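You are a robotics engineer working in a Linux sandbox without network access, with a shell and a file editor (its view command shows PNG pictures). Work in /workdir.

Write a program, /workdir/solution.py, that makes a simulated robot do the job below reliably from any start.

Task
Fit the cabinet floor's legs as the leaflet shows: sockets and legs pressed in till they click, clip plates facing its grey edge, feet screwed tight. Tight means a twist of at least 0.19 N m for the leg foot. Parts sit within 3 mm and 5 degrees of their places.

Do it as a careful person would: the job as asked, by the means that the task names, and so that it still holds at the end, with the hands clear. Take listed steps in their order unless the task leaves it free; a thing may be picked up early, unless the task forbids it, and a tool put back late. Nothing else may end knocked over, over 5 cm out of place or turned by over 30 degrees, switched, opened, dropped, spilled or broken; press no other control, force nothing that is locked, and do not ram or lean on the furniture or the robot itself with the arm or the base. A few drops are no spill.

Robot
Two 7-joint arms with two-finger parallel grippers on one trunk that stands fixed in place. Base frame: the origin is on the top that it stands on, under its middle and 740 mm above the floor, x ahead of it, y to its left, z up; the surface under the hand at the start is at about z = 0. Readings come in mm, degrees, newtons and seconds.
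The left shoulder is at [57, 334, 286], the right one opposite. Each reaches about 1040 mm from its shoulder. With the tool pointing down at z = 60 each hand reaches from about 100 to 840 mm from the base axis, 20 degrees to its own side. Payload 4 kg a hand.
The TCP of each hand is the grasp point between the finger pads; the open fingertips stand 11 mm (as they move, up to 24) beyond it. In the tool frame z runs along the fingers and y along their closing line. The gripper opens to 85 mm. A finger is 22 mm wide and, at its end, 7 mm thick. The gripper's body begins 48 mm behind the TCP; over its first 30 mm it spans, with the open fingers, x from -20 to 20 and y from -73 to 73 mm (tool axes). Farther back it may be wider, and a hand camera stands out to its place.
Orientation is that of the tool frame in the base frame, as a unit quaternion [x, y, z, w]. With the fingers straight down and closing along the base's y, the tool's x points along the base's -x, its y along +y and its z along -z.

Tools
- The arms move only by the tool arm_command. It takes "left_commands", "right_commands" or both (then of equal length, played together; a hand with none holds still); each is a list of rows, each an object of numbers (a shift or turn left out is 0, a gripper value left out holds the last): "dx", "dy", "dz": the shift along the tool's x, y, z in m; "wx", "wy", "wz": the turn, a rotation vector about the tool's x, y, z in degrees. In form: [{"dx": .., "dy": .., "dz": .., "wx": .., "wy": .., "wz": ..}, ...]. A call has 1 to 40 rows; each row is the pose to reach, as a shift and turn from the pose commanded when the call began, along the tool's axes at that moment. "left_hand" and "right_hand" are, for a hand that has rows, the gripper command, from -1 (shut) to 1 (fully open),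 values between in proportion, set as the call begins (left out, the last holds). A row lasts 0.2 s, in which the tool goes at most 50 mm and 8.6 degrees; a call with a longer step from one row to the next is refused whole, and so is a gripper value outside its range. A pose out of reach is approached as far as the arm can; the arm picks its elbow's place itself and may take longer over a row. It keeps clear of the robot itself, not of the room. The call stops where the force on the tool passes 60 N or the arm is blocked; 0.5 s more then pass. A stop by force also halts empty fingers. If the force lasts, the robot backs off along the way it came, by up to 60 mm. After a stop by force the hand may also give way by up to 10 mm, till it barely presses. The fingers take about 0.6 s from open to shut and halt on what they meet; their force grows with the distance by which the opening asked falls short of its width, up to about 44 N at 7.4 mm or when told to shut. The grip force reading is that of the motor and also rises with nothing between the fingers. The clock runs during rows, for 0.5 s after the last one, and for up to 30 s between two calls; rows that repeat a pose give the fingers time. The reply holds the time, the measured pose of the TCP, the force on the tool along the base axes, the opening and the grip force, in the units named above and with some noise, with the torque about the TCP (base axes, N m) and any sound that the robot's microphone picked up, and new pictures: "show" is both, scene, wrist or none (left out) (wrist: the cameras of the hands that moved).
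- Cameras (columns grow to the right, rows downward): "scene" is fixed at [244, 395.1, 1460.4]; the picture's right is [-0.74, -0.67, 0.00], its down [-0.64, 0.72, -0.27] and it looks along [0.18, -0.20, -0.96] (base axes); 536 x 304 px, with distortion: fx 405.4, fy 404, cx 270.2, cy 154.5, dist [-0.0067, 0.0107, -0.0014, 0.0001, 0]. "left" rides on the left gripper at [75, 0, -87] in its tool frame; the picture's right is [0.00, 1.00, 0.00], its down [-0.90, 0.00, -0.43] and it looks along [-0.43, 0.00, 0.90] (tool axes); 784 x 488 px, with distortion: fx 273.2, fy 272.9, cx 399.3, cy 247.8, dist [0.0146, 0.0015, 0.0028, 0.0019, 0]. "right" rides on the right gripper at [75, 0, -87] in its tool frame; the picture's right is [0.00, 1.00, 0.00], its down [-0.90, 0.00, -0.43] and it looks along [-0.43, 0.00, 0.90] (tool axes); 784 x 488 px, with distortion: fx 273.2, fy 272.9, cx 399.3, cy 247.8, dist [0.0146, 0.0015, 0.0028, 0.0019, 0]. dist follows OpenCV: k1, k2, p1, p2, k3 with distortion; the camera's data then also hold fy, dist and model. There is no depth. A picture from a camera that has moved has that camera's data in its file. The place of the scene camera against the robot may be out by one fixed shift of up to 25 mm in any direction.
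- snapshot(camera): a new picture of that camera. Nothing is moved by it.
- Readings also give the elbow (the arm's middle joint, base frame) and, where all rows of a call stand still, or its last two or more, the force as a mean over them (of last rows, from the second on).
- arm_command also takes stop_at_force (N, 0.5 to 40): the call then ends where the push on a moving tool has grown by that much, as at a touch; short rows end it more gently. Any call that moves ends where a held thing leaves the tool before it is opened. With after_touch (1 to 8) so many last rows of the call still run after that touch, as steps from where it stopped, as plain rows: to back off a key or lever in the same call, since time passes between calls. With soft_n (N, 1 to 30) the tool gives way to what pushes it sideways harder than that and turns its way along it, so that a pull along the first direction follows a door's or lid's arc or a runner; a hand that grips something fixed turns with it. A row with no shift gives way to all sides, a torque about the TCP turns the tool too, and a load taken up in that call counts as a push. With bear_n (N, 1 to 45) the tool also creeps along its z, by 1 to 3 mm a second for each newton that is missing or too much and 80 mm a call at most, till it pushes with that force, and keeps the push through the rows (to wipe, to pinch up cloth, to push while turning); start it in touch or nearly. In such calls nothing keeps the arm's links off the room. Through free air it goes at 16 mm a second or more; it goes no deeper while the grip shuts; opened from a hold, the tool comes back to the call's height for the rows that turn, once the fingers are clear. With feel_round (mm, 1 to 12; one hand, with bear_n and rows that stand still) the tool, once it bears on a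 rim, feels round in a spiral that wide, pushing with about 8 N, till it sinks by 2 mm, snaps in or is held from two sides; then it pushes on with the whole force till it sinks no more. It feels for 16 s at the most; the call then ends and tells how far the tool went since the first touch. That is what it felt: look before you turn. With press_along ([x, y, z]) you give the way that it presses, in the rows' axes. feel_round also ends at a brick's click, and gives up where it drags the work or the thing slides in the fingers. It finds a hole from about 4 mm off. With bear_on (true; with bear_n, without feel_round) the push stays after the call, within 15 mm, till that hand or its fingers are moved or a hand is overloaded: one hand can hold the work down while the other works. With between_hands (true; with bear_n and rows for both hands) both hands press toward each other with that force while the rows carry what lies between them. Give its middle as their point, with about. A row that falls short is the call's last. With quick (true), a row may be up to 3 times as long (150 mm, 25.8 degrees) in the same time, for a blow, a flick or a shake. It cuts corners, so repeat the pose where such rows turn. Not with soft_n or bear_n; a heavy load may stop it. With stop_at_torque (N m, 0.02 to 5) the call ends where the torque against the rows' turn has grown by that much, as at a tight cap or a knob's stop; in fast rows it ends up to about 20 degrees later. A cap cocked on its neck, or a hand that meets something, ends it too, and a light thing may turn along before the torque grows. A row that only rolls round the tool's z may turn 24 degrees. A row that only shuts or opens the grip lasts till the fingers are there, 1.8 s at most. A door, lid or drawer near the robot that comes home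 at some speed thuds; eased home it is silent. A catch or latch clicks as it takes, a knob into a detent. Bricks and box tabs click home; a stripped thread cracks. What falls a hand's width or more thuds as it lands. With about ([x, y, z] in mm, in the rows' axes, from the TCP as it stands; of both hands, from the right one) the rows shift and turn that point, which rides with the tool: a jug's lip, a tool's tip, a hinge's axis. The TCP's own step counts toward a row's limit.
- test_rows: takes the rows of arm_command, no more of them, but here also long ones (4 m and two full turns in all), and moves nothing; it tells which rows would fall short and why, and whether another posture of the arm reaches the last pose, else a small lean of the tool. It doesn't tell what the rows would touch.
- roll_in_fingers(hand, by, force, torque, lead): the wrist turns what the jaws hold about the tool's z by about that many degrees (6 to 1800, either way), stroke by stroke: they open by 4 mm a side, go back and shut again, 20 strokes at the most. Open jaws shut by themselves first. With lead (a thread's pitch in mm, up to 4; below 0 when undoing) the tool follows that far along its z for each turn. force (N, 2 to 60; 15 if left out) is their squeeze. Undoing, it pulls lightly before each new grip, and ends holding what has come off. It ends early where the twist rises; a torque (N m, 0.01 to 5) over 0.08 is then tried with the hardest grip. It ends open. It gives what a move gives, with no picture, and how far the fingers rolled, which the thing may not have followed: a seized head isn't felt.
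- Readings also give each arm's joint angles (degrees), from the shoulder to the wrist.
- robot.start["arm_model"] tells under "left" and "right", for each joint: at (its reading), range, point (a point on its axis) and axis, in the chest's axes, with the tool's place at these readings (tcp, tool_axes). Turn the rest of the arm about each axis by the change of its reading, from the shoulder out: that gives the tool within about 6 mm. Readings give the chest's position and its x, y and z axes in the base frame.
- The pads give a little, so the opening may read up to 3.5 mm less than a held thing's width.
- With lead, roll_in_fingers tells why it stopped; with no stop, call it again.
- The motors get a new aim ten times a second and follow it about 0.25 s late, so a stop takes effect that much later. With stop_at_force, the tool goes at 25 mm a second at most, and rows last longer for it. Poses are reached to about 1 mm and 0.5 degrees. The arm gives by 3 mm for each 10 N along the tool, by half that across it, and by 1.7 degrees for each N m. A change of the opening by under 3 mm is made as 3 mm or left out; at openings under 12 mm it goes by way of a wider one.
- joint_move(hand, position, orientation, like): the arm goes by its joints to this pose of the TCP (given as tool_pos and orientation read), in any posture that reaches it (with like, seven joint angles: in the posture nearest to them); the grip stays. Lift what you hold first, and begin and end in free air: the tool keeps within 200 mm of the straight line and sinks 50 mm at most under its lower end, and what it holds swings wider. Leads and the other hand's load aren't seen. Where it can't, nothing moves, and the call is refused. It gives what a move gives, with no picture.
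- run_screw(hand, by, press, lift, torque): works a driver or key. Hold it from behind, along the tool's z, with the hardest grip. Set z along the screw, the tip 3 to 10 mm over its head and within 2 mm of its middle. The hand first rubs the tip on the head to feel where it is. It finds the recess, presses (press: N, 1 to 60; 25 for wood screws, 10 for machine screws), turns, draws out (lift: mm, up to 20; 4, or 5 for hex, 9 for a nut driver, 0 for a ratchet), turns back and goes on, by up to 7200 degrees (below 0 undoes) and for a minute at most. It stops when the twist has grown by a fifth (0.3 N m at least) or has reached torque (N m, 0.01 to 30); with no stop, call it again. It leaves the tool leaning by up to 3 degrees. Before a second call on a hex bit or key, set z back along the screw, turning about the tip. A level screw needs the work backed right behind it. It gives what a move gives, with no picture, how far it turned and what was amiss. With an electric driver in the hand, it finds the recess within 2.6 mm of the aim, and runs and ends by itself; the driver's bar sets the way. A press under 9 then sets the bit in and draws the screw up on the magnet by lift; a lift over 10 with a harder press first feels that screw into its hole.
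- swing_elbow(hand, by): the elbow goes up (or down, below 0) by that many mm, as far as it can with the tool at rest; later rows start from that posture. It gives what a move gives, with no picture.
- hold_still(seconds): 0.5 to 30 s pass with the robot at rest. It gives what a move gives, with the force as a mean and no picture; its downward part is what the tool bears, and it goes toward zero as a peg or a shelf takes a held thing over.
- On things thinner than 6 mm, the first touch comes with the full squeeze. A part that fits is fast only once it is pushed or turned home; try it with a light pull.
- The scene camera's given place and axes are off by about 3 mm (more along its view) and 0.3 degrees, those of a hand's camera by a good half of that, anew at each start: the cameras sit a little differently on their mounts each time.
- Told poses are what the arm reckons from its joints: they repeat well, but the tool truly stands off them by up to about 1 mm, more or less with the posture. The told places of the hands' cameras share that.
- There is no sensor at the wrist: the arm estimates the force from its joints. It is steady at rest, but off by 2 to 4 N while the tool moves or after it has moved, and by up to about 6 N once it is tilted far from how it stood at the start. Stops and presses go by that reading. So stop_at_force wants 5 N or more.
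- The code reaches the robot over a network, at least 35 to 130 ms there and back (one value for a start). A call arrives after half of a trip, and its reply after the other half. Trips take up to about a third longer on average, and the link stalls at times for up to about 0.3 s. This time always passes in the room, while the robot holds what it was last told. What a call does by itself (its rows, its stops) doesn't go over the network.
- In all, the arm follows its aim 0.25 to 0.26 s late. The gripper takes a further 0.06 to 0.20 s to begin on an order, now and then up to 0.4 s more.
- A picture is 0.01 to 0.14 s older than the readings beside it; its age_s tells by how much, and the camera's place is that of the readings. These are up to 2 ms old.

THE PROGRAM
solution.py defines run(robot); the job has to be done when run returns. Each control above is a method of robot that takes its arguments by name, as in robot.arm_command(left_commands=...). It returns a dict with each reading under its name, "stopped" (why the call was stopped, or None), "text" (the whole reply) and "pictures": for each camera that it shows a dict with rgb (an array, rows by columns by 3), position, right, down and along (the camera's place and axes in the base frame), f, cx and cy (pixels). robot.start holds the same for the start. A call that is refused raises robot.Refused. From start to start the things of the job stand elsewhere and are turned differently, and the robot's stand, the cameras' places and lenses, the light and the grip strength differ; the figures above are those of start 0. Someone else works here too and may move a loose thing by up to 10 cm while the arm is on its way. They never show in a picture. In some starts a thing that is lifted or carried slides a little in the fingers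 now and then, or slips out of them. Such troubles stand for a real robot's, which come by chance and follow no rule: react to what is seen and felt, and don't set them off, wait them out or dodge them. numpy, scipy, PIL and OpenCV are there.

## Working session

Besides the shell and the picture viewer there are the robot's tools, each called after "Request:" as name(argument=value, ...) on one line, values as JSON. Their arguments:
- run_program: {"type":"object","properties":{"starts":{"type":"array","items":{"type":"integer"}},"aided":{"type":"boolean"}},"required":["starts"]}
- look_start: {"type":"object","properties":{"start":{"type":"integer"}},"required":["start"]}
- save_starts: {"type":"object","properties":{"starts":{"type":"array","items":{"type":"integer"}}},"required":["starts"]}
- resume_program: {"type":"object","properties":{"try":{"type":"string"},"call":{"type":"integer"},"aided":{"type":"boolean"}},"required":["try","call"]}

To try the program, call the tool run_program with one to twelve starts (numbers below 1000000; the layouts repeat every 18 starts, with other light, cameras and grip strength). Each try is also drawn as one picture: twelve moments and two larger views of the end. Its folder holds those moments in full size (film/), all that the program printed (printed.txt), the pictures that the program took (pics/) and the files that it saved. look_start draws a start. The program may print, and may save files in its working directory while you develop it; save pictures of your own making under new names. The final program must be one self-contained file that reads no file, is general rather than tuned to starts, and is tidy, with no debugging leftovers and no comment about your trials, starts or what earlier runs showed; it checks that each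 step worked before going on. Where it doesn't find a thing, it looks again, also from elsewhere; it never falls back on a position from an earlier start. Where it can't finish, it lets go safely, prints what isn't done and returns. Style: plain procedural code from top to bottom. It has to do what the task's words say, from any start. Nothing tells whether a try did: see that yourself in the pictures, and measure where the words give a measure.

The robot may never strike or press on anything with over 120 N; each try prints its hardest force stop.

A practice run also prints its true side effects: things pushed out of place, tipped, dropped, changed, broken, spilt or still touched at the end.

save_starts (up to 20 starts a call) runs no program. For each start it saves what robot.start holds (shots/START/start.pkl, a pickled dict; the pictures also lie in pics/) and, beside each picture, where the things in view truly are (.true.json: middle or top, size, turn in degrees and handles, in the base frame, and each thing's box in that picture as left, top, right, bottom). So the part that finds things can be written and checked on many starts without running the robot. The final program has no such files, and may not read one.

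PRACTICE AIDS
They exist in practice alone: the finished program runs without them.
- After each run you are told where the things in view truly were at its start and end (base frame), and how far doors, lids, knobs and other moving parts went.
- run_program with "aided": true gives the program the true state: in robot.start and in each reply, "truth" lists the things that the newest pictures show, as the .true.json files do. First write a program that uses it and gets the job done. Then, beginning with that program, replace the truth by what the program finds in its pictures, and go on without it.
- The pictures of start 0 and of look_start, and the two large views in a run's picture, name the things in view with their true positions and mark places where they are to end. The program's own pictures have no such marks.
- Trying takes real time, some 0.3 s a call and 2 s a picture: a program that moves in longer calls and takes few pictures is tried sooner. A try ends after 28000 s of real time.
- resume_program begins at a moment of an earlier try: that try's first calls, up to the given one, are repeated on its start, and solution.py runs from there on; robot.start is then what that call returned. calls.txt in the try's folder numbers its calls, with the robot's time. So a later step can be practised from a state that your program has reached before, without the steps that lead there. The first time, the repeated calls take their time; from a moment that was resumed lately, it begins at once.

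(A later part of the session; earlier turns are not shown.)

```bash
cd /workdir && ls && wc -l src/*.py && cat src/a_head.py src/b_geom.py src/c_room.py
```

```text
dev
pics
runs
shots
solution.py
src
start0
tmp
   56 src/a_head.py
  127 src/b_geom.py
  117 src/c_room.py
  204 src/d_move.py
  365 src/e_see.py
  165 src/f_look.py
  509 src/g_task.py
 1543 total
"""Fit the cabinet floor's sockets, legs, toe kick clips and feet, in the leaflet's order.

Lengths are in mm, angles in degrees; a pose is a 4 x 4 matrix in the base frame.
A part's own frame has its origin in the middle of its lower face and z along its axis, as it
stands when fitted; a clip's x points to its plate. The board's x points to its grey edge.
"""
import cv2
import numpy as np
from scipy.spatial.transform import Rotation

HANDS = ("left", "right")
UP = np.array([0.0, 0.0, 1.0])

# The parts as stacks of cylinders: radius, lower end, upper end.
SHAPES = {
    "socket": [(16.8, 0.0, 9.3), (28.0, 9.3, 12.8), (21.0, 12.8, 36.5)],
    "leg": [(16.0, 0.0, 58.0), (13.8, 58.0, 79.5), (12.8, 79.5, 84.5)],
    "clip": [(21.0, 0.0, 18.0)],
    "foot": [(19.8, 0.0, 32.0), (27.0, 32.0, 40.6)],
}
BORES = {"socket": 17.5, "clip": 16.6}
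CLIP_LENGTH, PLATE_FACE, PLATE_THICKNESS, PLATE_WIDTH, NECK_WIDTH = 57.0, 36.0, 4.0, 40.0, 12.0
BOARD_TOP, GREY_EDGE, HOLE_RADIUS = 20.0, 6.0, 17.7
BOARD_X, BOARD_Y = (-108.0, 120.0), (-185.0, 185.0)
HOLES = np.array([[65.0, -135.0], [65.0, 135.0], [-65.0, -135.0], [-65.0, 135.0]])
LEAFLET_WIDTH, LEAFLET_RISE, LEAFLET_RUN, LEAFLET_DEPTH = 420.0, 265.0, 135.0, 193.0

# The leaflet's steps: how many of each part, and to which holes they go.
PLACES = {"socket": (0, 1, 2, 3), "leg": (0, 1, 2, 3), "clip": (0, 1), "foot": (0, 1, 2, 3)}
# Height of a part's lower face: as it meets what takes it, loosely in, and home.
HEIGHTS = {"socket": (20.0, 12.0, 11.0), "leg": (47.5, 26.0, 25.0), "clip": (109.5, 80.0, 47.0), "foot": (109.5, 92.0, 83.0)}
# A grip: the width held, the height that the fingertips keep, and how far they reach past the part's axis.
GRIPS = {"socket": (41.0, 17.0, 12.0), "leg": (32.0, 28.0, 6.5), "clip": (42.0, 4.0, 12.0), "foot": (53.0, 24.0, 12.0)}
UPSIDE_DOWN_GRIPS = {"socket": (55.0, 12.0, 12.0), "leg": (32.0, 28.0, 6.5), "foot": (40.0, 16.0, 12.0)}
# The opening at which the fingertips stand on a part's top.
PRESS_GAPS = {"socket": 30.0, "leg": 0.0, "clip": 36.0, "foot": 0.0}
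PITCH, TWIST = 3.0, 0.35

# How a part may lie, as the tilt of its axis and its spin about it; the first way is the usual one.
RESTS = {"socket": [(0, 0), (106, 0), (180, 0)], "leg": [(90, 0), (0, 0), (180, 0)],
         "clip": [(0, 0), (90, 88.5), (90, 0)], "foot": [(0, 0), (78, 0), (180, 0)]}

# Colours are logarithms, taken against the table's: lightness, blue over yellow, red over green.
COLOUR_AXES = np.float32([[1 / 3, -0.5, 1], [1 / 3, -0.5, -1], [1 / 3, 1, 0]])
BOARD_TINT = np.array([0.3, -0.18, 0.1])
LIGHTNESS = {"socket": (-9.0, -1.3, -0.4), "leg": (-0.7, 0.05, 0.7), "clip": (-0.25, 0.3, 9.0),
             "foot": (-1.9, -0.65, 0.1)}

# The robot as spheres: x, y, z, radius.
HAND_BODY = np.array([
    [0, -20, -72, 24], [0, 20, -72, 24], [0, 0, -112, 40], [0, 0, -145, 40], [0, 0, -185, 40],
    [0, 0, -225, 41], [0, 0, -265, 44], [83, -9, -99, 21], [83, 9, -99, 21], [55, 0, -117, 16],
    [-41, 0, -94, 22], [-41, 0, -110, 22], [62, -27, -152, 22], [62, 27, -152, 22],
    [66, 0, -152, 22]], float)
MAST = np.array([[0, 0, 15, 58], [0, 0, 55, 52], [42, 0, 92, 30], [-60, 0, 95, 40], [-110, 0, 100, 40]]
                + [[-10 - 0.23 * s, 0, 105 + s, 30] for s in range(0, 900, 30)], float)


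# ---------------------------------------------------------------- poses

def turn(axis, angle):
    """Poses turned about axis 0, 1 or 2; the angle may be an array."""
    a = np.radians(angle)
    pose = np.tile(np.eye(4), np.shape(a) + (1, 1))
    i, j = (axis + 1) % 3, (axis + 2) % 3
    pose[..., i, i] = pose[..., j, j] = np.cos(a)
    pose[..., j, i] = np.sin(a)
    pose[..., i, j] = -np.sin(a)
    return pose


def shift(x=0.0, y=0.0, z=0.0):
    pose = np.eye(4)
    pose[:3, 3] = x, y, z
    return pose


def nudge(values):
    """The pose of a shift and a rotation vector."""
    pose = shift(*values[:3])
    pose[:3, :3] = Rotation.from_rotvec(values[3:], degrees=True).as_matrix()
    return pose


def carry(pose, points):
    """Points of a frame, given in the frame outside it; poses may be stacked."""
    return np.asarray(points, float) @ np.swapaxes(pose[..., :3, :3], -1, -2) + (
        pose[..., :3, 3] if np.ndim(points) == 1 else pose[..., None, :3, 3])


def wrap(angle):
    return (angle + 180.0) % 360.0 - 180.0


def heading(vector):
    return np.degrees(np.arctan2(vector[..., 1], vector[..., 0]))


def length(vectors):
    return np.linalg.norm(vectors, axis=-1)


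def grid(xs, ys, z):
    return np.stack(np.meshgrid(xs, ys, [z], indexing="ij"), axis=-1)[:, :, 0].astype(float)


def middle(part):
    return carry(part["pose"], [0, 0, SHAPES[part["kind"]][-1][2] / 2])


def cylinders(kind):
    """A part's bulk: x, y, radius, lower and upper end of each cylinder."""
    pieces = [(0.0, 0.0) + piece for piece in SHAPES[kind]]
    if kind == "clip":
        ends = SHAPES[kind][0][1:]
        pieces += [(x, 0.0, NECK_WIDTH / 2) + ends for x in (23.0, 29.5)]
        pieces += [(PLATE_FACE - PLATE_THICKNESS / 2, y, 2.1) + ends for y in np.linspace(-18, 18, 11)]
    return np.array(pieces)


def resting(kind, tilt, spin):
    """A part's pose as it rests on a level face, with its middle over the origin."""
    pose = turn(1, tilt) @ turn(2, spin) @ shift(0, 0, -SHAPES[kind][-1][2] / 2)
    lowest = min(carry(pose, [x, y, z])[2] - r * length(pose[2, :2]) for x, y, r, *ends in cylinders(kind) for z in ends)
    return shift(0, 0, -lowest) @ pose


# ---------------------------------------------------------------- the arms' kinematics

def arm_geometry(start, hand):
    """The arm stretched straight up: its links, the senses of its joints and their ranges."""
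    model = start["arm_model"][hand]
    pose, points, axes = shift(*start["chest position"]), [], []
    for angle, point, axis in zip(model["at"], model["point"], model["axis"]):
        points.append(carry(pose, point))
        axes.append(pose[:3, :3] @ axis)
        pose = pose @ nudge(np.r_[point, -angle * np.array(axis) / length(axis)]) @ shift(*-np.array(point))
    points = np.array(points + [carry(pose, model["tcp"])])
    return {"points": points, "sense": np.sign(np.sum(axes, axis=1)), "range": np.array(model["range"], float)}


def arm_frames(arm, joints):
    """For rows of joint angles: the tool's poses and the places of the seven joints."""
    joints = np.atleast_2d(joints) * arm["sense"]
    pose, places = np.tile(shift(*arm["points"][0]), (len(joints), 1, 1)), []
    for i, link in enumerate(np.diff(arm["points"], axis=0)):
        places.append(pose[:, :3, 3])
        pose = pose @ turn(1 if i % 2 else 2, joints[:, i]) @ shift(*link)
    return pose @ turn(2, 180.0), np.stack(places, axis=1)


def arm_joints(arm, poses, swivel, flip):
    """Joint angles for tool poses, given the third joint and the wrist's side; NaN out of reach."""
    p = arm["points"]
    upper, fore, hand = p[3, 2] - p[1, 2], p[5, 2] - p[3, 2], p[7, 2] - p[5, 2]
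    inner, outer = p[2, 1] - p[0, 1], p[6, 1] - p[2, 1]
    d = poses[:, :3, 3] - hand * poses[:, :3, 2] - [p[0, 0], p[0, 1], p[1, 2]]
    a3 = np.radians(swivel) + np.zeros(len(poses))
    s3, c3 = np.sin(a3), np.cos(a3)
    rest = (d ** 2).sum(1) - upper ** 2 - fore ** 2 - inner ** 2 - outer ** 2 - 2 * inner * outer * c3
    with np.errstate(invalid="ignore"):
        a4 = np.arctan2(inner * s3, upper) + np.arccos(rest / (2 * fore * np.hypot(upper, inner * s3)))
        out = fore * np.sin(a4)
        wx, wy, wz = out * c3 - outer * s3, out * s3 + outer * c3 + inner, upper + fore * np.cos(a4)
        a2 = np.arccos(d[:, 2] / np.hypot(wx, wz)) - np.arctan2(wx, wz)
    a1 = np.arctan2(d[:, 1], d[:, 0]) - np.arctan2(wy, wx * np.cos(a2) + wz * np.sin(a2))
    a = np.degrees([a1, a2, a3, a4])
    forearm = turn(2, a[0]) @ turn(1, a[1]) @ turn(2, a[2]) @ turn(1, a[3])
    m = np.swapaxes(forearm, 1, 2) @ poses @ turn(2, 180.0)
    wrist = np.degrees([np.arctan2(flip * m[:, 1, 2], flip * m[:, 0, 2]), flip * np.arccos(np.clip(m[:, 2, 2], -1, 1)),
                        np.arctan2(flip * m[:, 2, 1], -flip * m[:, 2, 0])])
    return wrap(np.vstack([a, wrist]).T * arm["sense"])


def joint_room(arm, joints):
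    """How far the nearest joint is from the end of its range (negative out of reach)."""
    room = np.minimum(joints - arm["range"][:, 0], arm["range"][:, 1] - joints).min(-1)
    return np.nan_to_num(room, nan=-1.0)


def wrist_room(joints):
    """How far the wrist is from its singular posture: stretched, with its bend across the elbow's."""
    return np.hypot(np.abs(joints[..., 4]) - 90, joints[..., 5])


# ---------------------------------------------------------------- room to move

def finger_tip(gap):
    """How far the fingertips stand beyond the TCP at this opening."""
    return np.sqrt(57.5 ** 2 - (gap / 2 - 5.7) ** 2) - 33.0


def hand_spheres(gap):
    """The hand in the tool's frame."""
    side, tip = gap / 2, finger_tip(gap)
    finger = [(7.3, 3.7, 3.7, 3.7), (0, 3.7, 3.7, 3.7), (4.5, 7.2, 13, 7.2), (4.5, 7.2, 24, 7.2), (5, 8, 35, 8),
              (7, 18, 47, 8), (7, 27, 52, 7), (12, 7, 46, 8)]
    spheres = [(x, side + y, tip - back, r) for x, y, back, r in finger]
    for share in (0.3, 0.6, 0.95):
        spheres.append((5, side + 27 + share * (36 - side), tip - 52 - share * (46 - 0.25 * (85 - gap) + tip - 11), 9))
        spheres.append((12, side + 7 + share * (6 - side), tip - 46 - share * (tip + 31), 8))
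    mirrors = [(x, y, 1, 1) for x in (-1, 1) for y in (-1, 1)]
    return np.vstack([(np.array(spheres)[:, None] * mirrors).reshape(-1, 4), HAND_BODY])


def arm_spheres(places):
    """Upper arm and forearm, from the shoulder to the wrist, for rows of joint places."""
    share = np.linspace(0, 1, 7)[None, :, None]
    upper = places[:, 1:2] + share * (places[:, 3:4] - places[:, 1:2])
    fore = places[:, 3:4] + share[:, 1:] * (places[:, 5:6] - places[:, 3:4])
    radii = np.array([64, 60, 52, 50, 52, 60, 64, 58, 50, 46, 46, 50, 54.0])
    return np.concatenate([upper, fore], axis=1), radii


def column_spheres(arm):
    return np.array([[*arm["points"][0, :2], z, 52.0 + z / 40] for z in range(15, 260, 30)])


def robot_spheres(cell, hand, joints):
    """An arm with its column and its hand, at these joint angles."""
    arm = cell["arms"][hand]
    tool, places = arm_frames(arm, joints)
    centres, radii = arm_spheres(places)
    own = hand_spheres(cell["now"][hand + "_finger_gap"])
    return np.vstack([column_spheres(arm), np.c_[centres[0], radii], np.c_[carry(tool[0], own[:, :3]), own[:, 3]]])


def part_spheres(kind):
    """A part in its own frame, as rings of small spheres round its cylinders' ends and middles."""
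    rings = [(x + (r - 4) * np.cos(a), y + (r - 4) * np.sin(a), z, 4.0) for x, y, r, low, high in cylinders(kind)
             for z in np.unique(np.clip(np.linspace(low + 4, high - 4, 1 + int((high - low) / 14)), 4, None))
             for a in (np.arange(8) * np.pi / 4 if r > 6 else [0.0])]
    return np.array(rings)


def outside(*excess):
    """Distance from a box or a cylinder, given how far a point is beyond each of its sides."""
    excess = np.array(excess)
    return np.sqrt((np.maximum(excess, 0) ** 2).sum(0)) + np.minimum(excess.max(0), 0)


def part_distance(part, points):
    p = carry(np.linalg.inv(part["pose"]), points)
    return np.min([outside(np.hypot(p[..., 0] - x, p[..., 1] - y) - r, np.maximum(low - p[..., 2], p[..., 2] - high))
                   for x, y, r, low, high in cylinders(part["kind"])], axis=0)


def board_distance(cell, points):
    p = carry(np.linalg.inv(cell["board"]), points)
    return outside(np.maximum(BOARD_X[0] - p[..., 0], p[..., 0] - BOARD_X[1]), np.abs(p[..., 1]) - BOARD_Y[1],
                   p[..., 2] - BOARD_TOP)


def leaflet_distance(cell, points):
    """The leaflet stands as a wedge; its frame lies in the middle of its lower edge, x to the front."""
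    p = carry(np.linalg.inv(cell["leaflet"]), points)
    face = (p[..., 0] * LEAFLET_RISE + p[..., 2] * LEAFLET_RUN) / np.hypot(LEAFLET_RISE, LEAFLET_RUN)
    section = np.max([face, p[..., 2] - LEAFLET_RISE, -LEAFLET_DEPTH - p[..., 0]], axis=0)
    return outside(section, np.abs(p[..., 1]) - LEAFLET_WIDTH / 2)


def wall_distance(cell, points):
    """Behind the board, only what the leaflet and the robot itself take up is known to be free."""
    to_board = np.linalg.inv(cell["board"])
    taken = [carry(to_board, arm["points"][0])[0] - 100 for arm in cell["arms"].values()]
    taken.append(carry(to_board @ cell["leaflet"], [-LEAFLET_DEPTH - 20, 0, 0])[0])
    return carry(to_board, points)[..., 0] - min(taken)


def sphere_distance(spheres, points):
    squares = (points ** 2).sum(-1)[..., None] - 2 * points @ spheres[:, :3].T + (spheres[:, :3] ** 2).sum(-1)
    return (np.sqrt(np.maximum(squares, 0)) - spheres[:, 3]).min(-1)


def clearance(cell, hand, joints, spheres, skip=(), floor=0.0):
    """For rows of joint angles, the least room round the arm and the spheres that ride with its tool.

    The other arm is taken to be at its rest. What is known less well counts as nearer, the table and
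    the board as farther. Till the leaflet is found, all up to its height counts as taken.
    """
    arm, other = cell["arms"][hand], HANDS[hand == "left"]
    tool, places = arm_frames(arm, joints)
    links, link_radii = arm_spheres(places)
    riding, radii = carry(tool, spheres[:, :3]), spheres[:, 3]
    points, sizes = np.concatenate([links[:, 2:], riding], axis=1), np.r_[link_radii[2:], radii]
    fixed = np.vstack([MAST, robot_spheres(cell, other, cell["rest"][other])])
    room = np.minimum(sphere_distance(fixed, points) - 10 - sizes, 4 * (points[..., 2] - floor - sizes))
    if cell["leaflet"] is None:
        room = np.minimum(room, points[..., 2] - LEAFLET_RISE - sizes)
    else:
        room = np.min([room, leaflet_distance(cell, points) - 8 - sizes, wall_distance(cell, points) - sizes,
                       4 * (board_distance(cell, points) - sizes)], axis=0)
    low, sizes = points[..., 2] - sizes < 190, np.broadcast_to(sizes, room.shape)
    for part in cell["parts"]:
        near = low & (length(points[..., :2] - part["pose"][:2, 3]) < sizes + 130)
        if near.any() and not any(part is skipped for skipped in skip):
            room[near] = np.minimum(room[near], part_distance(part, points[near]) - sizes[near])
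    own = np.minimum(sphere_distance(column_spheres(arm), riding),
                     (length(riding[:, :, None] - links[:, None, :5]) - link_radii[:5]).min(-1)) - 10
    return np.minimum(room.min(1), (own - radii).min(1))
```

```bash
cd /workdir && cat src/d_move.py src/e_see.py
```

```text
# ---------------------------------------------------------------- moving

def send(cell, control, **arguments):
    """Call the robot, and keep its readings and what it heard; a refused call counts as stopped."""
    try:
        reply = getattr(cell["robot"], control)(**arguments)
    except cell["robot"].Refused:
        return {"stopped": "refused"}
    cell["now"].update(reply)
    if reply.get("heard"):
        cell["heard"] += " " + str(reply["heard"])
    return reply


def joints_now(cell, hand):
    return np.array(cell["now"][hand + "_joint angles"], float)


def tool_now(cell, hand):
    pose = shift(*cell["now"][hand + "_tool_pos"])
    pose[:3, :3] = Rotation.from_quat(cell["now"][hand + "_orientation"]).as_matrix()
    return pose


def rows_for(change, step, rest):
    """Rows that make this change of pose in steps of that many mm, then rest."""
    way = np.r_[change[:3, 3] / 1000, Rotation.from_matrix(change[:3, :3]).as_rotvec(degrees=True)]
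    count = int(np.clip(np.ceil(max(1000 * length(way[:3]) / step, length(way[3:]) / 8)), 1, 40 - rest))
    return [dict(zip(("dx", "dy", "dz", "wx", "wy", "wz"), (way * min(k / count, 1)).tolist()))
            for k in range(1, count + rest + 1)]


def go_straight(cell, hand, goal, step=30.0, rest=0, **options):
    """Move the tool along a line; tells whether it got there without a stop."""
    rows = rows_for(np.linalg.inv(cell["aim"][hand]) @ goal, step, rest)
    reply = send(cell, "arm_command", **{hand + "_commands": rows}, **options)
    cell["aim"][hand] = tool_now(cell, hand) if reply["stopped"] else goal
    return not reply["stopped"]


def go_up(cell, hand, by, step=30.0, **options):
    return go_straight(cell, hand, shift(0, 0, by) @ cell["aim"][hand], step, **options)


def draw_back(cell, hand, by):
    """Lift the empty hand off the work. Leaving a thing that it pressed may stop it once."""
    goal = shift(0, 0, by) @ tool_now(cell, hand)
    return go_straight(cell, hand, goal) or go_straight(cell, hand, goal)


def push_now(cell, hand):
    return cell["now"][hand + "_ft_force"][2]


def set_gap(cell, hand, gap):
    value = float(np.clip(gap / 42.6 - 1, -1, 1))
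    send(cell, "arm_command", **{hand + "_commands": [{}], hand + "_hand": value})
    return cell["now"][hand + "_finger_gap"]


def load_spheres(cell, hand):
    """The hand as it is now, with what it holds."""
    spheres, part = hand_spheres(cell["now"][hand + "_finger_gap"]), cell["held"][hand]
    if part is None:
        return spheres
    own = part_spheres(part["kind"])
    return np.vstack([spheres, np.c_[carry(part["in_hand"], own[:, :3]), own[:, 3]]])


def travel_cost(start, ends):
    return length((ends - start) * [1.5, 1.5, 1.0, 1.0, 0.6, 0.6, 0.3])


def find_way(cell, hand, goal):
    """Corners of a free way in joint space from where the arm stands to the goal, or None.

    Two trees grow from the ends till they meet. Near the ends the way may be as tight as they are.
    With a load the arm does not pass its wrist's singular posture, so that is kept clear of too.
    """
    arm, start, spheres = cell["arms"][hand], joints_now(cell, hand), load_spheres(cell, hand)

    def rooms(joints):
        wrist = wrist_room(joints) if cell["held"][hand] else np.full(len(joints), np.inf)
        return np.column_stack([clearance(cell, hand, joints, spheres, floor=50.0), wrist])

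    ends = np.array([start, goal])
    end_rooms = rooms(ends)

    def advance(a, b):
        steps = np.linspace(a, b, 3 + int(travel_cost(a, b) / 3))
        allowed = (end_rooms - 3 + 0.3 * np.maximum(travel_cost(ends, steps[:, None]) - 6, 0)[..., None]).min(1)
        for k in range(0, len(steps), 12):
            tight = (rooms(steps[k:k + 12]) < np.minimum(allowed[k:k + 12], 25.0)).any(1)
            if tight.any():
                return steps[max(k + np.argmax(tight) - 3, 0)]
        return b

    def grow(tree, target):
        branch = min(tree, key=lambda branch: travel_cost(branch[-1], target))
        tree.append(branch + [advance(branch[-1], target)])
        return tree[-1]

    trees, random = ([[start]], [[goal]]), cell["random"]
    for count in range(600):
        target = start + random.uniform(0, 1) * (goal - start)
        target += random.normal(0, min(0.5 + count / 60, 2), 7) * [25, 25, 15, 25, 30, 30, 30]
        target = np.clip(target, arm["range"][:, 0] + 5, arm["range"][:, 1] - 5) if count else goal
        target[3] = max(target[3], min(start[3], 20))
        first = grow(trees[count % 2], target)
        second = grow(trees[1 - count % 2], first[-1])
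        if second[-1] is first[-1]:
            way = (first + second[-2::-1])[::1 - 2 * (count % 2)]
            break
    else:
        return None
    for _ in range(3):
        fine = np.vstack([np.linspace(a, b, 4)[:-1] for a, b in zip(way, way[1:])] + [goal])
        way, k = [start], 0
        while k < len(fine) - 1:
            k = next((j for j in range(len(fine) - 1, k, -1) if np.array_equal(advance(fine[k], fine[j]), fine[j])), k + 1)
            way.append(fine[k])
    return way


def hops(arm, a, b):
    """Split a line in joint space so that the tool keeps near the chord of each piece."""
    tips = arm_frames(arm, np.linspace(a, b, 9))[0][:, :3, 3]
    bulge, dip = length(tips - np.linspace(tips[0], tips[-1], 9)).max(), tips[[0, -1], 2].min() - tips[:, 2].min()
    if bulge < 90 and dip < 25 and np.abs(b - a).max() < 100:
        return [b]
    return hops(arm, a, (a + b) / 2) + hops(arm, (a + b) / 2, b)


def go_to(cell, hand, goal):
    """Take the arm to these joint angles by a free way, the other one resting; tells whether it got there."""
    other = HANDS[hand == "left"]
    if cell["busy"] == other and not go_to(cell, other, rest_posture(cell, other)):
        return False
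    cell["busy"] = hand
    arm, way = cell["arms"][hand], find_way(cell, hand, goal)
    if way is None:
        return False
    for joints in [hop for a, b in zip(way, way[1:]) for hop in hops(arm, a, b)]:
        pose = arm_frames(arm, joints)[0][0]
        reply = send(cell, "joint_move", hand=hand, position=pose[:3, 3].tolist(), like=joints.tolist(),
                     orientation=Rotation.from_matrix(pose[:3, :3]).as_quat().tolist())
        cell["aim"][hand] = tool_now(cell, hand) if reply["stopped"] else pose
        if reply["stopped"] or length(tool_now(cell, hand)[:3, 3] - pose[:3, 3]) > 10:
            return False
    return True


def postures(cell, hand, poses, swivels=(0, -30, 30, -65, 65)):
    """All postures for stacks of tool poses, each stack being passed along a line.

    Gives the stacks' numbers, the joint angles at their poses and how awkward each posture is.
    """
    arm, found = cell["arms"][hand], []
    for swivel in swivels:
        for flip in (1, -1):
            joints = arm_joints(arm, poses.reshape(-1, 4, 4), swivel, flip).reshape(poses.shape[:2] + (7,))
            room = joint_room(arm, joints).min(1)
            steady = np.abs(joints - joints[:, :1]).max((1, 2)) < 55
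            good = np.flatnonzero((room > 5) & steady & (joints[..., 3].min(1) > 12) & (wrist_room(joints).min(1) > 20))
            straight = np.maximum(25 - np.abs(joints[good][..., [3, 5]]).min(1), 0) @ [12, 4]
            found.append((good, joints[good], abs(swivel) + 3 * np.maximum(20 - room[good], 0) + straight))
    return [np.concatenate(column) for column in zip(*found)]


def best_posture(cell, hand, stacks, spheres, skip=()):
    """The easiest free posture for one of these stacks of tool poses: its cost, its stack, its first joints."""
    numbers, joints, costs = postures(cell, hand, stacks)
    costs = costs + 0.3 * travel_cost(joints_now(cell, hand), joints[:, 0]) + 25 * (cell["busy"] != hand)
    costs += cell["random"].uniform(0, 1 + 20 * cell["setbacks"], len(costs))
    best, order = (np.inf, None, None), np.argsort(costs)
    for batch in np.split(order, np.arange(16, len(order), 16)):
        if len(batch) == 0 or costs[batch[0]] > best[0]:
            break
        room = clearance(cell, hand, joints[batch].reshape(-1, 7), spheres, skip).reshape(len(batch), -1).min(1)
        totals = np.where(room > 1, costs[batch] + 30 * np.maximum(11 - room, 0), np.inf)
        k = int(np.argmin(totals))
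        if totals[k] < best[0]:
            best = (totals[k], stacks[numbers[batch[k]]], joints[batch[k], 0])
    return best


def rest_posture(cell, hand):
    """Where an arm waits; its hand may stay turned as it is."""
    if cell["leaflet"] is not None:
        cell["rest"][hand][6] = np.clip(joints_now(cell, hand)[6], -150, 150)
    return cell["rest"][hand]


def fold_away(cell, hand):
    """Find the arm a place to wait in, high over its own side and clear of the wall, and go there."""
    for bearing in (50, 25, 0, -15):
        rest = np.array([bearing if hand == "left" else -bearing, -5, 0, 95, 0, 90, 0]) * cell["arms"][hand]["sense"]
        turned = rest + np.arange(-150, 151, 50)[:, None] * np.eye(7)[6]
        rest[6] = np.clip(joints_now(cell, hand)[6], -150, 150)
        if clearance(cell, hand, turned, hand_spheres(85)).min() > 15 and go_to(cell, hand, rest):
            cell["rest"][hand], cell["busy"] = rest, None
            return


# ---------------------------------------------------------------- pictures

def camera_of(shot):
    pose = np.eye(4)
    pose[:3] = np.column_stack([shot[key] for key in ("right", "down", "along", "position")])
    lens = np.array([[shot["f"], 0, shot["cx"]], [0, shot.get("fy", shot["f"]), shot["cy"]], [0, 0, 1]])
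    return {"pose": pose, "lens": lens, "size": shot["rgb"].shape[1::-1]}


def develop(cell, name, shot):
    """A picture without distortion, its colours taken against the table's."""
    picture = camera_of(shot)
    picture["pose"] = picture["pose"] @ cell["mount"][name]
    picture["spheres"] = np.vstack([MAST] + [robot_spheres(cell, hand, joints_now(cell, hand)) for hand in HANDS])
    maps = cv2.initUndistortRectifyMap(picture["lens"], np.array(shot.get("dist", [0.0] * 5)), None,
                                       picture["lens"], picture["size"], cv2.CV_32FC1)
    rgb = cv2.remap(np.float32(shot["rgb"]), *maps, cv2.INTER_CUBIC, borderMode=cv2.BORDER_REPLICATE)
    picture["light"] = np.maximum(cv2.GaussianBlur(rgb, (0, 0), 0.7), 0) + 8
    picture["colour"] = np.log(picture["light"]) @ COLOUR_AXES
    if cell["board"] is None:
        points = grid(np.arange(50, 650, 15), np.arange(-450, 550, 15), 0).reshape(-1, 3)
        tints = np.zeros((len(points), 1))
    else:
        points = carry(cell["board"], grid(np.arange(-270, 270, 15), np.arange(-570, 570, 15), 0).reshape(-1, 3))
        tints = (board_distance(cell, points) < 0)[:, None] * BOARD_TINT
    seen = in_view(cell, picture, points, 5.0)
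    if seen.any():
        picture["colour"] -= np.median((colour_at(picture, project(picture, points)) - tints)[seen], axis=0)
    return picture


def take_picture(cell, name):
    return develop(cell, name, cell["robot"].snapshot(camera=name)["pictures"][name])


def project(camera, points, pose=None):
    p = carry(np.linalg.inv(camera["pose"] if pose is None else pose), points)
    return p[..., :2] / np.maximum(p[..., 2:], 1e-3) * np.diag(camera["lens"])[:2] + camera["lens"][:2, 2]


def colour_at(picture, pixels, layer="colour"):
    where = np.float32(np.clip(pixels, -1, 9999)).reshape(len(pixels), -1, 2)
    colours = cv2.remap(picture[layer], where, None, cv2.INTER_LINEAR, borderMode=cv2.BORDER_REPLICATE)
    return colours.reshape(pixels.shape[:-1] + (3,))


def hides(part, eye, points, grow=0.0):
    """Which of these points a part hides from the eye."""
    to_part = np.linalg.inv(part["pose"])
    p = carry(to_part, points)
    d = carry(to_part, eye) - p
    flat, rise = d[..., :2], d[..., 2] + 1e-9
    hidden = np.zeros(p.shape[:-1], bool)
    for number, (x, y, r, low, high) in enumerate(cylinders(part["kind"])):
        a, b, start = (low - grow - p[..., 2]) / rise, (high + grow - p[..., 2]) / rise, p[..., :2] - (x, y)
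        first, last = np.maximum(np.minimum(a, b), 0), np.minimum(np.maximum(a, b), 1)
        nearest = np.clip(-(start * flat).sum(-1) / ((flat ** 2).sum(-1) + 1e-9), first, last)
        hit = (first < last) & (length(start + nearest[..., None] * flat) < r + grow)
        if part["kind"] == "clip" and number == 0:
            hit &= np.maximum(*[length(start + share[..., None] * flat) for share in (first, last)]) > BORES["clip"] - grow
        hidden |= hit
    return hidden


def in_view(cell, camera, points, margin, parts=()):
    """Which points are in the camera's frame and not hidden by the robot, the leaflet or these parts."""
    pixels, eye = project(camera, points), camera["pose"][:3, 3]
    seen = ((pixels > 4) & (pixels < np.array(camera["size"]) - 5)).all(-1)
    points, spheres = points[seen], camera["spheres"]
    spheres = spheres[length(spheres[:, :3] - eye) > spheres[:, 3] + 10]
    reach, centres = length(points - eye)[:, None], spheres[:, :3] - eye
    along = (points - eye) / reach @ centres.T
    nearest = np.clip(along, 0, reach)
    free = ((centres ** 2).sum(1) - 2 * nearest * along + nearest ** 2 > (spheres[:, 3] + margin) ** 2).all(1)
    if cell["leaflet"] is not None:
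        shares = np.linspace(0, min(1.0, LEAFLET_RISE / eye[2]), 20)[:, None, None]
        free &= leaflet_distance(cell, points + shares * (eye - points)).min(0) > 8
    for part in parts:
        free &= ~hides(part, eye, points, margin)
    seen[seen] = free
    return seen


# ---------------------------------------------------------------- fitting edges

def rim(radius, z, x=0.0, y=0.0):
    """An edge is given as pairs of close points along it."""
    a = np.linspace(0, 2 * np.pi, int(2.2 * radius), endpoint=False)[:, None] + [0, 0.004]
    return np.stack([x + radius * np.cos(a), y + radius * np.sin(a), np.full_like(a, z)], axis=-1)


def line(a, b, step=3.0):
    a, b = np.array(a, float), np.array(b, float)
    count = int(np.ceil(length(b - a) / step))
    return a + ((np.arange(count)[:, None] + [0.5, 0.55]) / count)[..., None] * (b - a)


def part_edges(part, eye):
    """The rims and the outline that a part shows to the eye."""
    kind, own_eye = part["kind"], carry(np.linalg.inv(part["pose"]), eye)
    top = SHAPES[kind][-1][2]
    edges = [rim(BORES[kind], top)] if kind in BORES else []
    for r, low, high in SHAPES[kind]:
        edges += [rim(r, low), rim(r, high)]
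        half = np.degrees(np.arccos(r / max(length(own_eye[:2]), r)))
        for side in (half, -half) if half > 0 else ():
            edges.append(carry(turn(2, heading(own_eye) + side), line((r, 0, low), (r, 0, high))))
    if kind == "clip":
        back, wing, neck = PLATE_FACE - PLATE_THICKNESS, PLATE_WIDTH / 2, NECK_WIDTH / 2
        half = [(21.0, neck), (back, neck), (back, wing), (PLATE_FACE, wing)]
        corners = half + [(x, -y) for x, y in half[::-1]]
        edges += [line(a + (z,), b + (z,), 2.0) for a, b in zip(corners, corners[1:]) for z in (0, top)]
    edges = carry(part["pose"], np.concatenate(edges))
    return edges[~hides(part, eye, edges[:, 0], -0.6)]


def all_parts(cell):
    """The parts that lie about or are fitted, and those in the hands."""
    held = [dict(part, pose=tool_now(cell, hand) @ part["in_hand"]) for hand, part in cell["held"].items() if part]
    return cell["parts"] + held


def shown(cell, picture, edges, hiding):
    return edges[in_view(cell, picture, edges[:, 0], 1.0, hiding)]


def board_edges(cell, picture):
    """What the picture shows of the board's top, its holes and the parts in them."""
    corners = [(x, y, BOARD_TOP) for x, y in ((BOARD_X[0], BOARD_Y[0]), (BOARD_X[0], BOARD_Y[1]),
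                                              (BOARD_X[1] - GREY_EDGE, BOARD_Y[1]), (BOARD_X[1] - GREY_EDGE, BOARD_Y[0]))]
    own = [line(a, b, 11.0) for a, b in zip(corners, corners[1:] + corners[:1])]
    own += [rim(HOLE_RADIUS, BOARD_TOP, x, y) for x, y in HOLES]
    parts = all_parts(cell)
    edges = [shown(cell, picture, carry(cell["board"], np.concatenate(own)), parts)]
    for part in parts:
        if part["hole"] is not None:
            own = part_edges(part, picture["pose"][:3, 3])
            own = own[own[:, 0, 2] > BOARD_TOP + 1]
            edges.append(shown(cell, picture, own, [other for other in parts if other is not part]))
    return np.concatenate(edges)


def fit_edges(views, frame, spread, camera_spread=(0,) * 6):
    """Move a model till its edges lie on those of the pictures; views are pairs of a picture and edges.

    The spreads tell how far it may be off along and about the frame's axes, and the camera along and about
    its own. Gives the model's motion, the camera's, and the share of the edges that was found.
    """
    spread = np.r_[spread, camera_spread].astype(float)
    scale = np.eye(12)[spread > 0] * spread
    views = [(picture, edges) for picture, edges in views if len(edges)]
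    if sum(len(edges) for _, edges in views) < 15:
        return np.eye(4), np.eye(4), 0.0
    steps, values, random = np.arange(-26, 26.1, 0.5), np.zeros(len(scale)), np.random.default_rng(0)

    def motions(values):
        return frame @ nudge((values @ scale)[:6]) @ np.linalg.inv(frame), nudge((values @ scale)[6:])

    def pixels(values):
        model, mount = motions(values)
        return np.concatenate([project(picture, carry(model, edges), picture["pose"] @ mount) for picture, edges in views])

    for reach in (1.0, 0.3, 0.0):
        pairs = pixels(values)
        along = pairs[:, 1] - pairs[:, 0]
        normals = along[:, ::-1] * [1, -1] / np.maximum(length(along), 1e-9)[:, None]
        slopes = np.column_stack([((pixels(values + 0.01 * unit) - pairs)[:, 0] * normals).sum(1) / 0.01
                                  for unit in np.eye(len(values))])
        across = np.split(pairs[:, :1] + steps[:, None] * normals[:, None], np.cumsum([len(e) for _, e in views])[:-1])
        light = np.concatenate([colour_at(picture, where, "light") for (picture, _), where in zip(views, across)])
        rise = (np.roll(light, 2, axis=1) - np.roll(light, -2, axis=1)) / cv2.dilate(light, np.ones((1, 13)))
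        contrast = length(rise @ COLOUR_AXES * [1, 2.5, 2.5])
        contrast[:, :2] = contrast[:, -2:] = 0
        strength = contrast ** 2 / (contrast ** 2 + 0.12 ** 2)
        tries = random.normal(0, reach, (2000 if reach else 1, len(values)))
        tries[0] = 0
        columns = np.clip(np.rint((slopes @ tries.T - steps[0]) * 2).astype(int), 0, len(steps) - 1)
        merit = np.take_along_axis(strength, columns, axis=1).mean(0) - 0.004 * ((values + tries) ** 2).sum(1)
        change = tries[np.argmax(merit)]
        for _ in range(8):
            near = np.exp(-0.5 * ((steps - (slopes @ change)[:, None]) / 1.2) ** 2)
            pull = near * contrast ** 3 + 1e-12
            found, weight = pull @ steps / pull.sum(1), (near * strength).sum(1) / (near.sum(1) + 1e-9)
            change = np.linalg.solve(slopes.T * weight @ slopes + np.eye(len(values)), slopes.T * weight @ found - values)
        values = values + change
    window = np.abs(steps - (slopes @ change)[:, None])
    on_edge, beside = (contrast * (window <= 1.0)).max(1), (contrast * (window <= 2.5)).max(1)
    return *motions(values), float(np.mean((on_edge > 0.07) & (on_edge > 0.9 * beside)))


def refit_part(cell, picture, part, frame, spread):
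    """A part's pose as the picture shows it, and how well it shows it."""
    edges = part_edges(part, picture["pose"][:3, 3])
    others = [other for other in all_parts(cell) if length(middle(other) - middle(part)) > 30]
    motion, _, share = fit_edges([(picture, shown(cell, picture, edges, others))], frame, spread)
    return motion @ part["pose"], share


def move_board(cell, pose):
    """The board lies flat on the table, and the fitted parts go with it."""
    pose = shift(*pose[:2, 3]) @ turn(2, heading(pose[:, 0]))
    for part in cell["parts"]:
        if part["hole"] is not None:
            part["pose"] = pose @ np.linalg.inv(cell["board"]) @ part["pose"]
    cell["board"] = pose


def refit_board(cell, picture):
    motion, _, share = fit_edges([(picture, board_edges(cell, picture))], cell["board"], (3, 3, 0.7, 0, 0, 1),
                                 (0, 0, 0, 0.1, 0.1, 0.1))
    if share > 0.5:
        move_board(cell, motion @ cell["board"])
    return share > 0.5


# ---------------------------------------------------------------- finding things

def chart(cell, picture, centre, half, step, z=0.0, parts=()):
    """A level plane as the picture shows it: its points, their colours, and which of them are in view."""
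    span = step * np.arange(-(half // step), half // step + 1)
    points = grid(centre[0] + span, centre[1] + span, z)
    coarse = in_view(cell, picture, points[1::3, 1::3], 4.0, parts)
    seen = np.pad(coarse.repeat(3, 0).repeat(3, 1), (0, 2))[:len(span), :len(span)]
    return points, colour_at(picture, project(picture, points)), seen


def soft(excess):
    return np.clip(excess, -1, 1).astype(np.float32)


def match(evidence, inside, beside):
    """Where a shape fits best on a chart of evidence for and against it: its merit, row and column."""
    weights = inside / max(inside.sum(), 1) - beside / max(beside.sum(), 1)
    merits = cv2.matchTemplate(np.float32(evidence), np.float32(weights / 2), cv2.TM_CCORR)
    row, column = np.unravel_index(np.argmax(merits), merits.shape)
    return float(merits[row, column]), row + len(inside) // 2, column + len(inside) // 2


def find_board(cell, picture, near):
    """The board's pose from its wooden top, either way round; nothing if it does not show."""
    points, colours, seen = chart(cell, picture, near, 700, 4.0, BOARD_TOP)
    wooden = soft((colours[..., 2] - colours[..., 1] - 0.14) / 0.05) * seen
    span, half = 4.0 * np.arange(-60, 61), np.array([BOARD_X[1] - GREY_EDGE - BOARD_X[0], 2 * BOARD_Y[1]]) / 2
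    tries = []
    for yaw in np.arange(0, 180, 1.5):
        beyond = (np.abs(carry(turn(2, -yaw), grid(span, span, 0))[..., :2]) - half).max(-1)
        tries.append(match(wooden, beyond < 0, (beyond > 0) & (beyond < 20)) + (yaw,))
    merit, row, column, yaw = max(tries)
    return [shift(*points[row, column, :2]) @ turn(2, yaw + about) @ shift(-half[0] - BOARD_X[0])
            for about in (0, 180) if merit > 0.5]


def front_merit(cell, picture, pose):
    """How well the board fits this way round: its holes lie off its middle, and its front edge is grey."""
    trial = dict(cell, board=pose)
    _, _, share = fit_edges([(picture, board_edges(trial, picture))], pose, (3, 3, 0, 0, 0, 1))
    strip = carry(pose, grid(BOARD_X[1] + np.arange(-9, 4.0), np.arange(-170, 171, 5), BOARD_TOP))
    clear = in_view(cell, picture, strip, 4.0).all(0)
    blue = colour_at(picture, project(picture, strip))[:, clear, 1]
    return share + 2 * (np.median(blue, axis=1).max() if clear.sum() > 10 else 0.05)


def find_leaflet(cell, picture):
    """The leaflet's pose from the white margin along its lower edge, behind the board; both ends must show."""
    points, colours, seen = chart(cell, picture, cell["board"][:3, 3], 750, 3.0)
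    paper = soft((colours[..., 1] + 0.1 * colours[..., 0] - 0.055) / 0.03) * seen
    own, span, tries = carry(np.linalg.inv(cell["board"]), points), 3.0 * np.arange(-85, 86), []
    paper *= (own[..., 0] < BOARD_X[0]) & (own[..., 0] > BOARD_X[0] - 230)
    for yaw in heading(cell["board"][:, 0]) + np.arange(-24, 25, 1.5):
        x, y, _ = np.moveaxis(carry(turn(2, -yaw), grid(span, span, 0)), -1, 0)
        margin, beyond = (x < 0) & (x > -9), np.abs(y) - LEAFLET_WIDTH / 2
        table = (x > 0) & (x < 9) & (beyond < 0) | (np.abs(x) < 9) & (beyond > 0) & (beyond < 30)
        tries.append(match(paper, margin & (beyond < 0), table) + (yaw,))
    merit, row, column, yaw = max(tries)
    pose = shift(*points[row, column]) @ turn(2, yaw)
    corners = [(-LEAFLET_RUN * up, LEAFLET_WIDTH / 2 * side, LEAFLET_RISE * up)
               for up, side in ((0.6, -1), (0, -1), (0, 1), (0.6, 1))]
    edges = carry(pose, np.concatenate([line(a, b, 5.0) for a, b in zip(corners, corners[1:])]))
    motion, _, share = fit_edges([(picture, shown(cell, picture, edges, ()))], pose, (3, 8, 0, 0, 0, 1))
    x, y, _ = np.moveaxis(carry(np.linalg.inv(motion @ pose), points), -1, 0)
    ends = [sign * paper[(x < 0) & (x > -9) & (np.abs(side * y - LEAFLET_WIDTH / 2 + 15 * sign) < 10)]
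            for side in (1, -1) for sign in (1, -1)]
    whole = all(end.sum() > 0.3 * len(end) for end in ends)
    return motion @ pose if merit > 0.6 and share > 0.6 and whole else None


def best_parts(cell, picture, points, colours, evidence, kinds):
    """The parts that may make the blob in the middle of a patch of the chart, each with its merit."""
    eye, seed, inner = picture["pose"][:3, 3], points[len(points) // 2, len(points) // 2], points[10:-10, 10:-10]
    floor = BOARD_TOP * (board_distance(cell, seed + (eye - seed) * 35 / eye[2] - 25 * UP) < 0)
    spot = seed + (eye - seed) * (floor + 18) / eye[2] - 18 * UP
    core = slice(len(points) // 2 - 8, len(points) // 2 + 9)
    lightness, tries = np.median(colours[core, core, 0][evidence[core, core] >= evidence[core, core].mean()]), []
    for kind in kinds:
        darkest, usual, lightest = LIGHTNESS[kind]
        if not darkest < lightness < lightest:
            continue
        own = np.minimum(evidence, soft(np.minimum(colours[..., 0] - darkest, lightest - colours[..., 0]) / 0.15))
        own[evidence == 0] = 0
        for tilt, spin in RESTS[kind][:None if kind in cell["dropped"] else 1]:
            turned, rest = [], resting(kind, tilt, spin)
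            for yaw in np.arange(0, 360, 360 if tilt % 180 == 0 and kind != "clip" else 12):
                part = {"kind": kind, "pose": shift(*spot) @ turn(2, yaw) @ rest, "hole": None}
                inside = hides(part, eye, inner)
                merit, row, column = match(own, inside, cv2.dilate(np.uint8(inside), np.ones((5, 5))) > inside)
                part["pose"] = shift(*(points[row, column] - seed) * (1 - (floor + 18) / eye[2])) @ part["pose"]
                part["merit"] = merit - 0.15 * (lightness - usual) ** 2 - 0.04 * (tilt != RESTS[kind][0][0])
                turned.append(part)
            best = int(np.argmax([part["merit"] for part in turned]))
            tries += [turned[best]] + [turned[best - len(turned) // 2]] * (len(turned) > 1)
    return tries


def blemish(picture, part):
    """A foot's sole is plain but for its shading, unlike a socket seen from above: how far this part's is from that."""
    own = grid(np.arange(-15, 16, 3), np.arange(-15, 16, 3), SHAPES["foot"][-1][2]).reshape(-1, 3)
    sole = carry(part["pose"], own)
    if part["kind"] != "foot" or hides(part, picture["pose"][:3, 3], sole, -0.6).any():
        return 0.0
    lightness = colour_at(picture, project(picture, sole))[:, 0]
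    shading = own @ np.linalg.lstsq(own, lightness, rcond=None)[0]
    return float(np.clip(7 * (lightness - shading).std() - 0.45, 0, 0.8))


def settled(cell, picture, part):
    """A loose part, fitted to the picture as it rests."""
    turns, part = part["kind"] == "clip" or abs(part["pose"][2, 2]) < 0.9, dict(part)
    for spread in ((2.5, 2.5, 0, 0, 0, 5 * turns), (1, 1, 0, 0, 0, 2 * turns)):
        part["pose"], part["share"] = refit_part(cell, picture, part, shift(*middle(part)), spread)
    return dict(part, range=length(middle(part) - picture["pose"][:3, 3]))


def find_parts(cell, picture, near, half, kinds):
    """The loose parts of these kinds that the picture shows round a place.

    After searches in vain, a poorer likeness will do: a part may have come to lean on something.
    """
    fitted = [part for part in all_parts(cell) if part["hole"] is not None or "in_hand" in part]
    points, colours, seen = chart(cell, picture, near, half + 110, 2.5, 0.0, fitted)
    eye, found = picture["pose"][:3, 3], []
    evidence = soft(np.maximum(colours[..., 1] + 0.1 * np.maximum(colours[..., 0], 0) - 0.075,
                               -0.2 * (colours[..., 0] + 0.85)) / 0.035)
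    evidence *= seen
    surroundings = 1.4 * cv2.GaussianBlur(np.float32((evidence > -0.6) & seen), (0, 0), 22)
    wanted = np.pad(np.ones(np.array(seen.shape) - 84, bool), 42) & (length(points - eye) < 1.75 * eye[2])
    for _ in range(30):
        blobs = cv2.morphologyEx(np.float32(evidence > 0), cv2.MORPH_CLOSE, np.ones((11, 11)))
        heat = (cv2.GaussianBlur(blobs, (0, 0), 6) - surroundings) * wanted
        row, column = np.unravel_index(np.argmax(heat), heat.shape)
        if heat[row, column] < 0.1:
            break
        patch = np.s_[row - 42:row + 43, column - 42:column + 43]
        tries = best_parts(cell, picture, points[patch], colours[patch], evidence[patch], kinds)
        least = max([part["merit"] - 0.2 for part in tries] + [0.4])
        tries = [settled(cell, picture, part) for part in tries if part["merit"] > least]
        for part in tries:
            part["merit"] += part["share"] - blemish(picture, part)
        best = max(tries, key=lambda part: part["merit"], default=None)
        if best is not None and best["merit"] > 1.0 - 0.1 * min(cell["searches"], 3) * (best["kind"] in cell["dropped"]):
            found.append(best)
            evidence[patch][hides(best, eye, points[patch], 4.0)] = 0
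        wanted[row - 8:row + 9, column - 8:column + 9] = False
    return found
```

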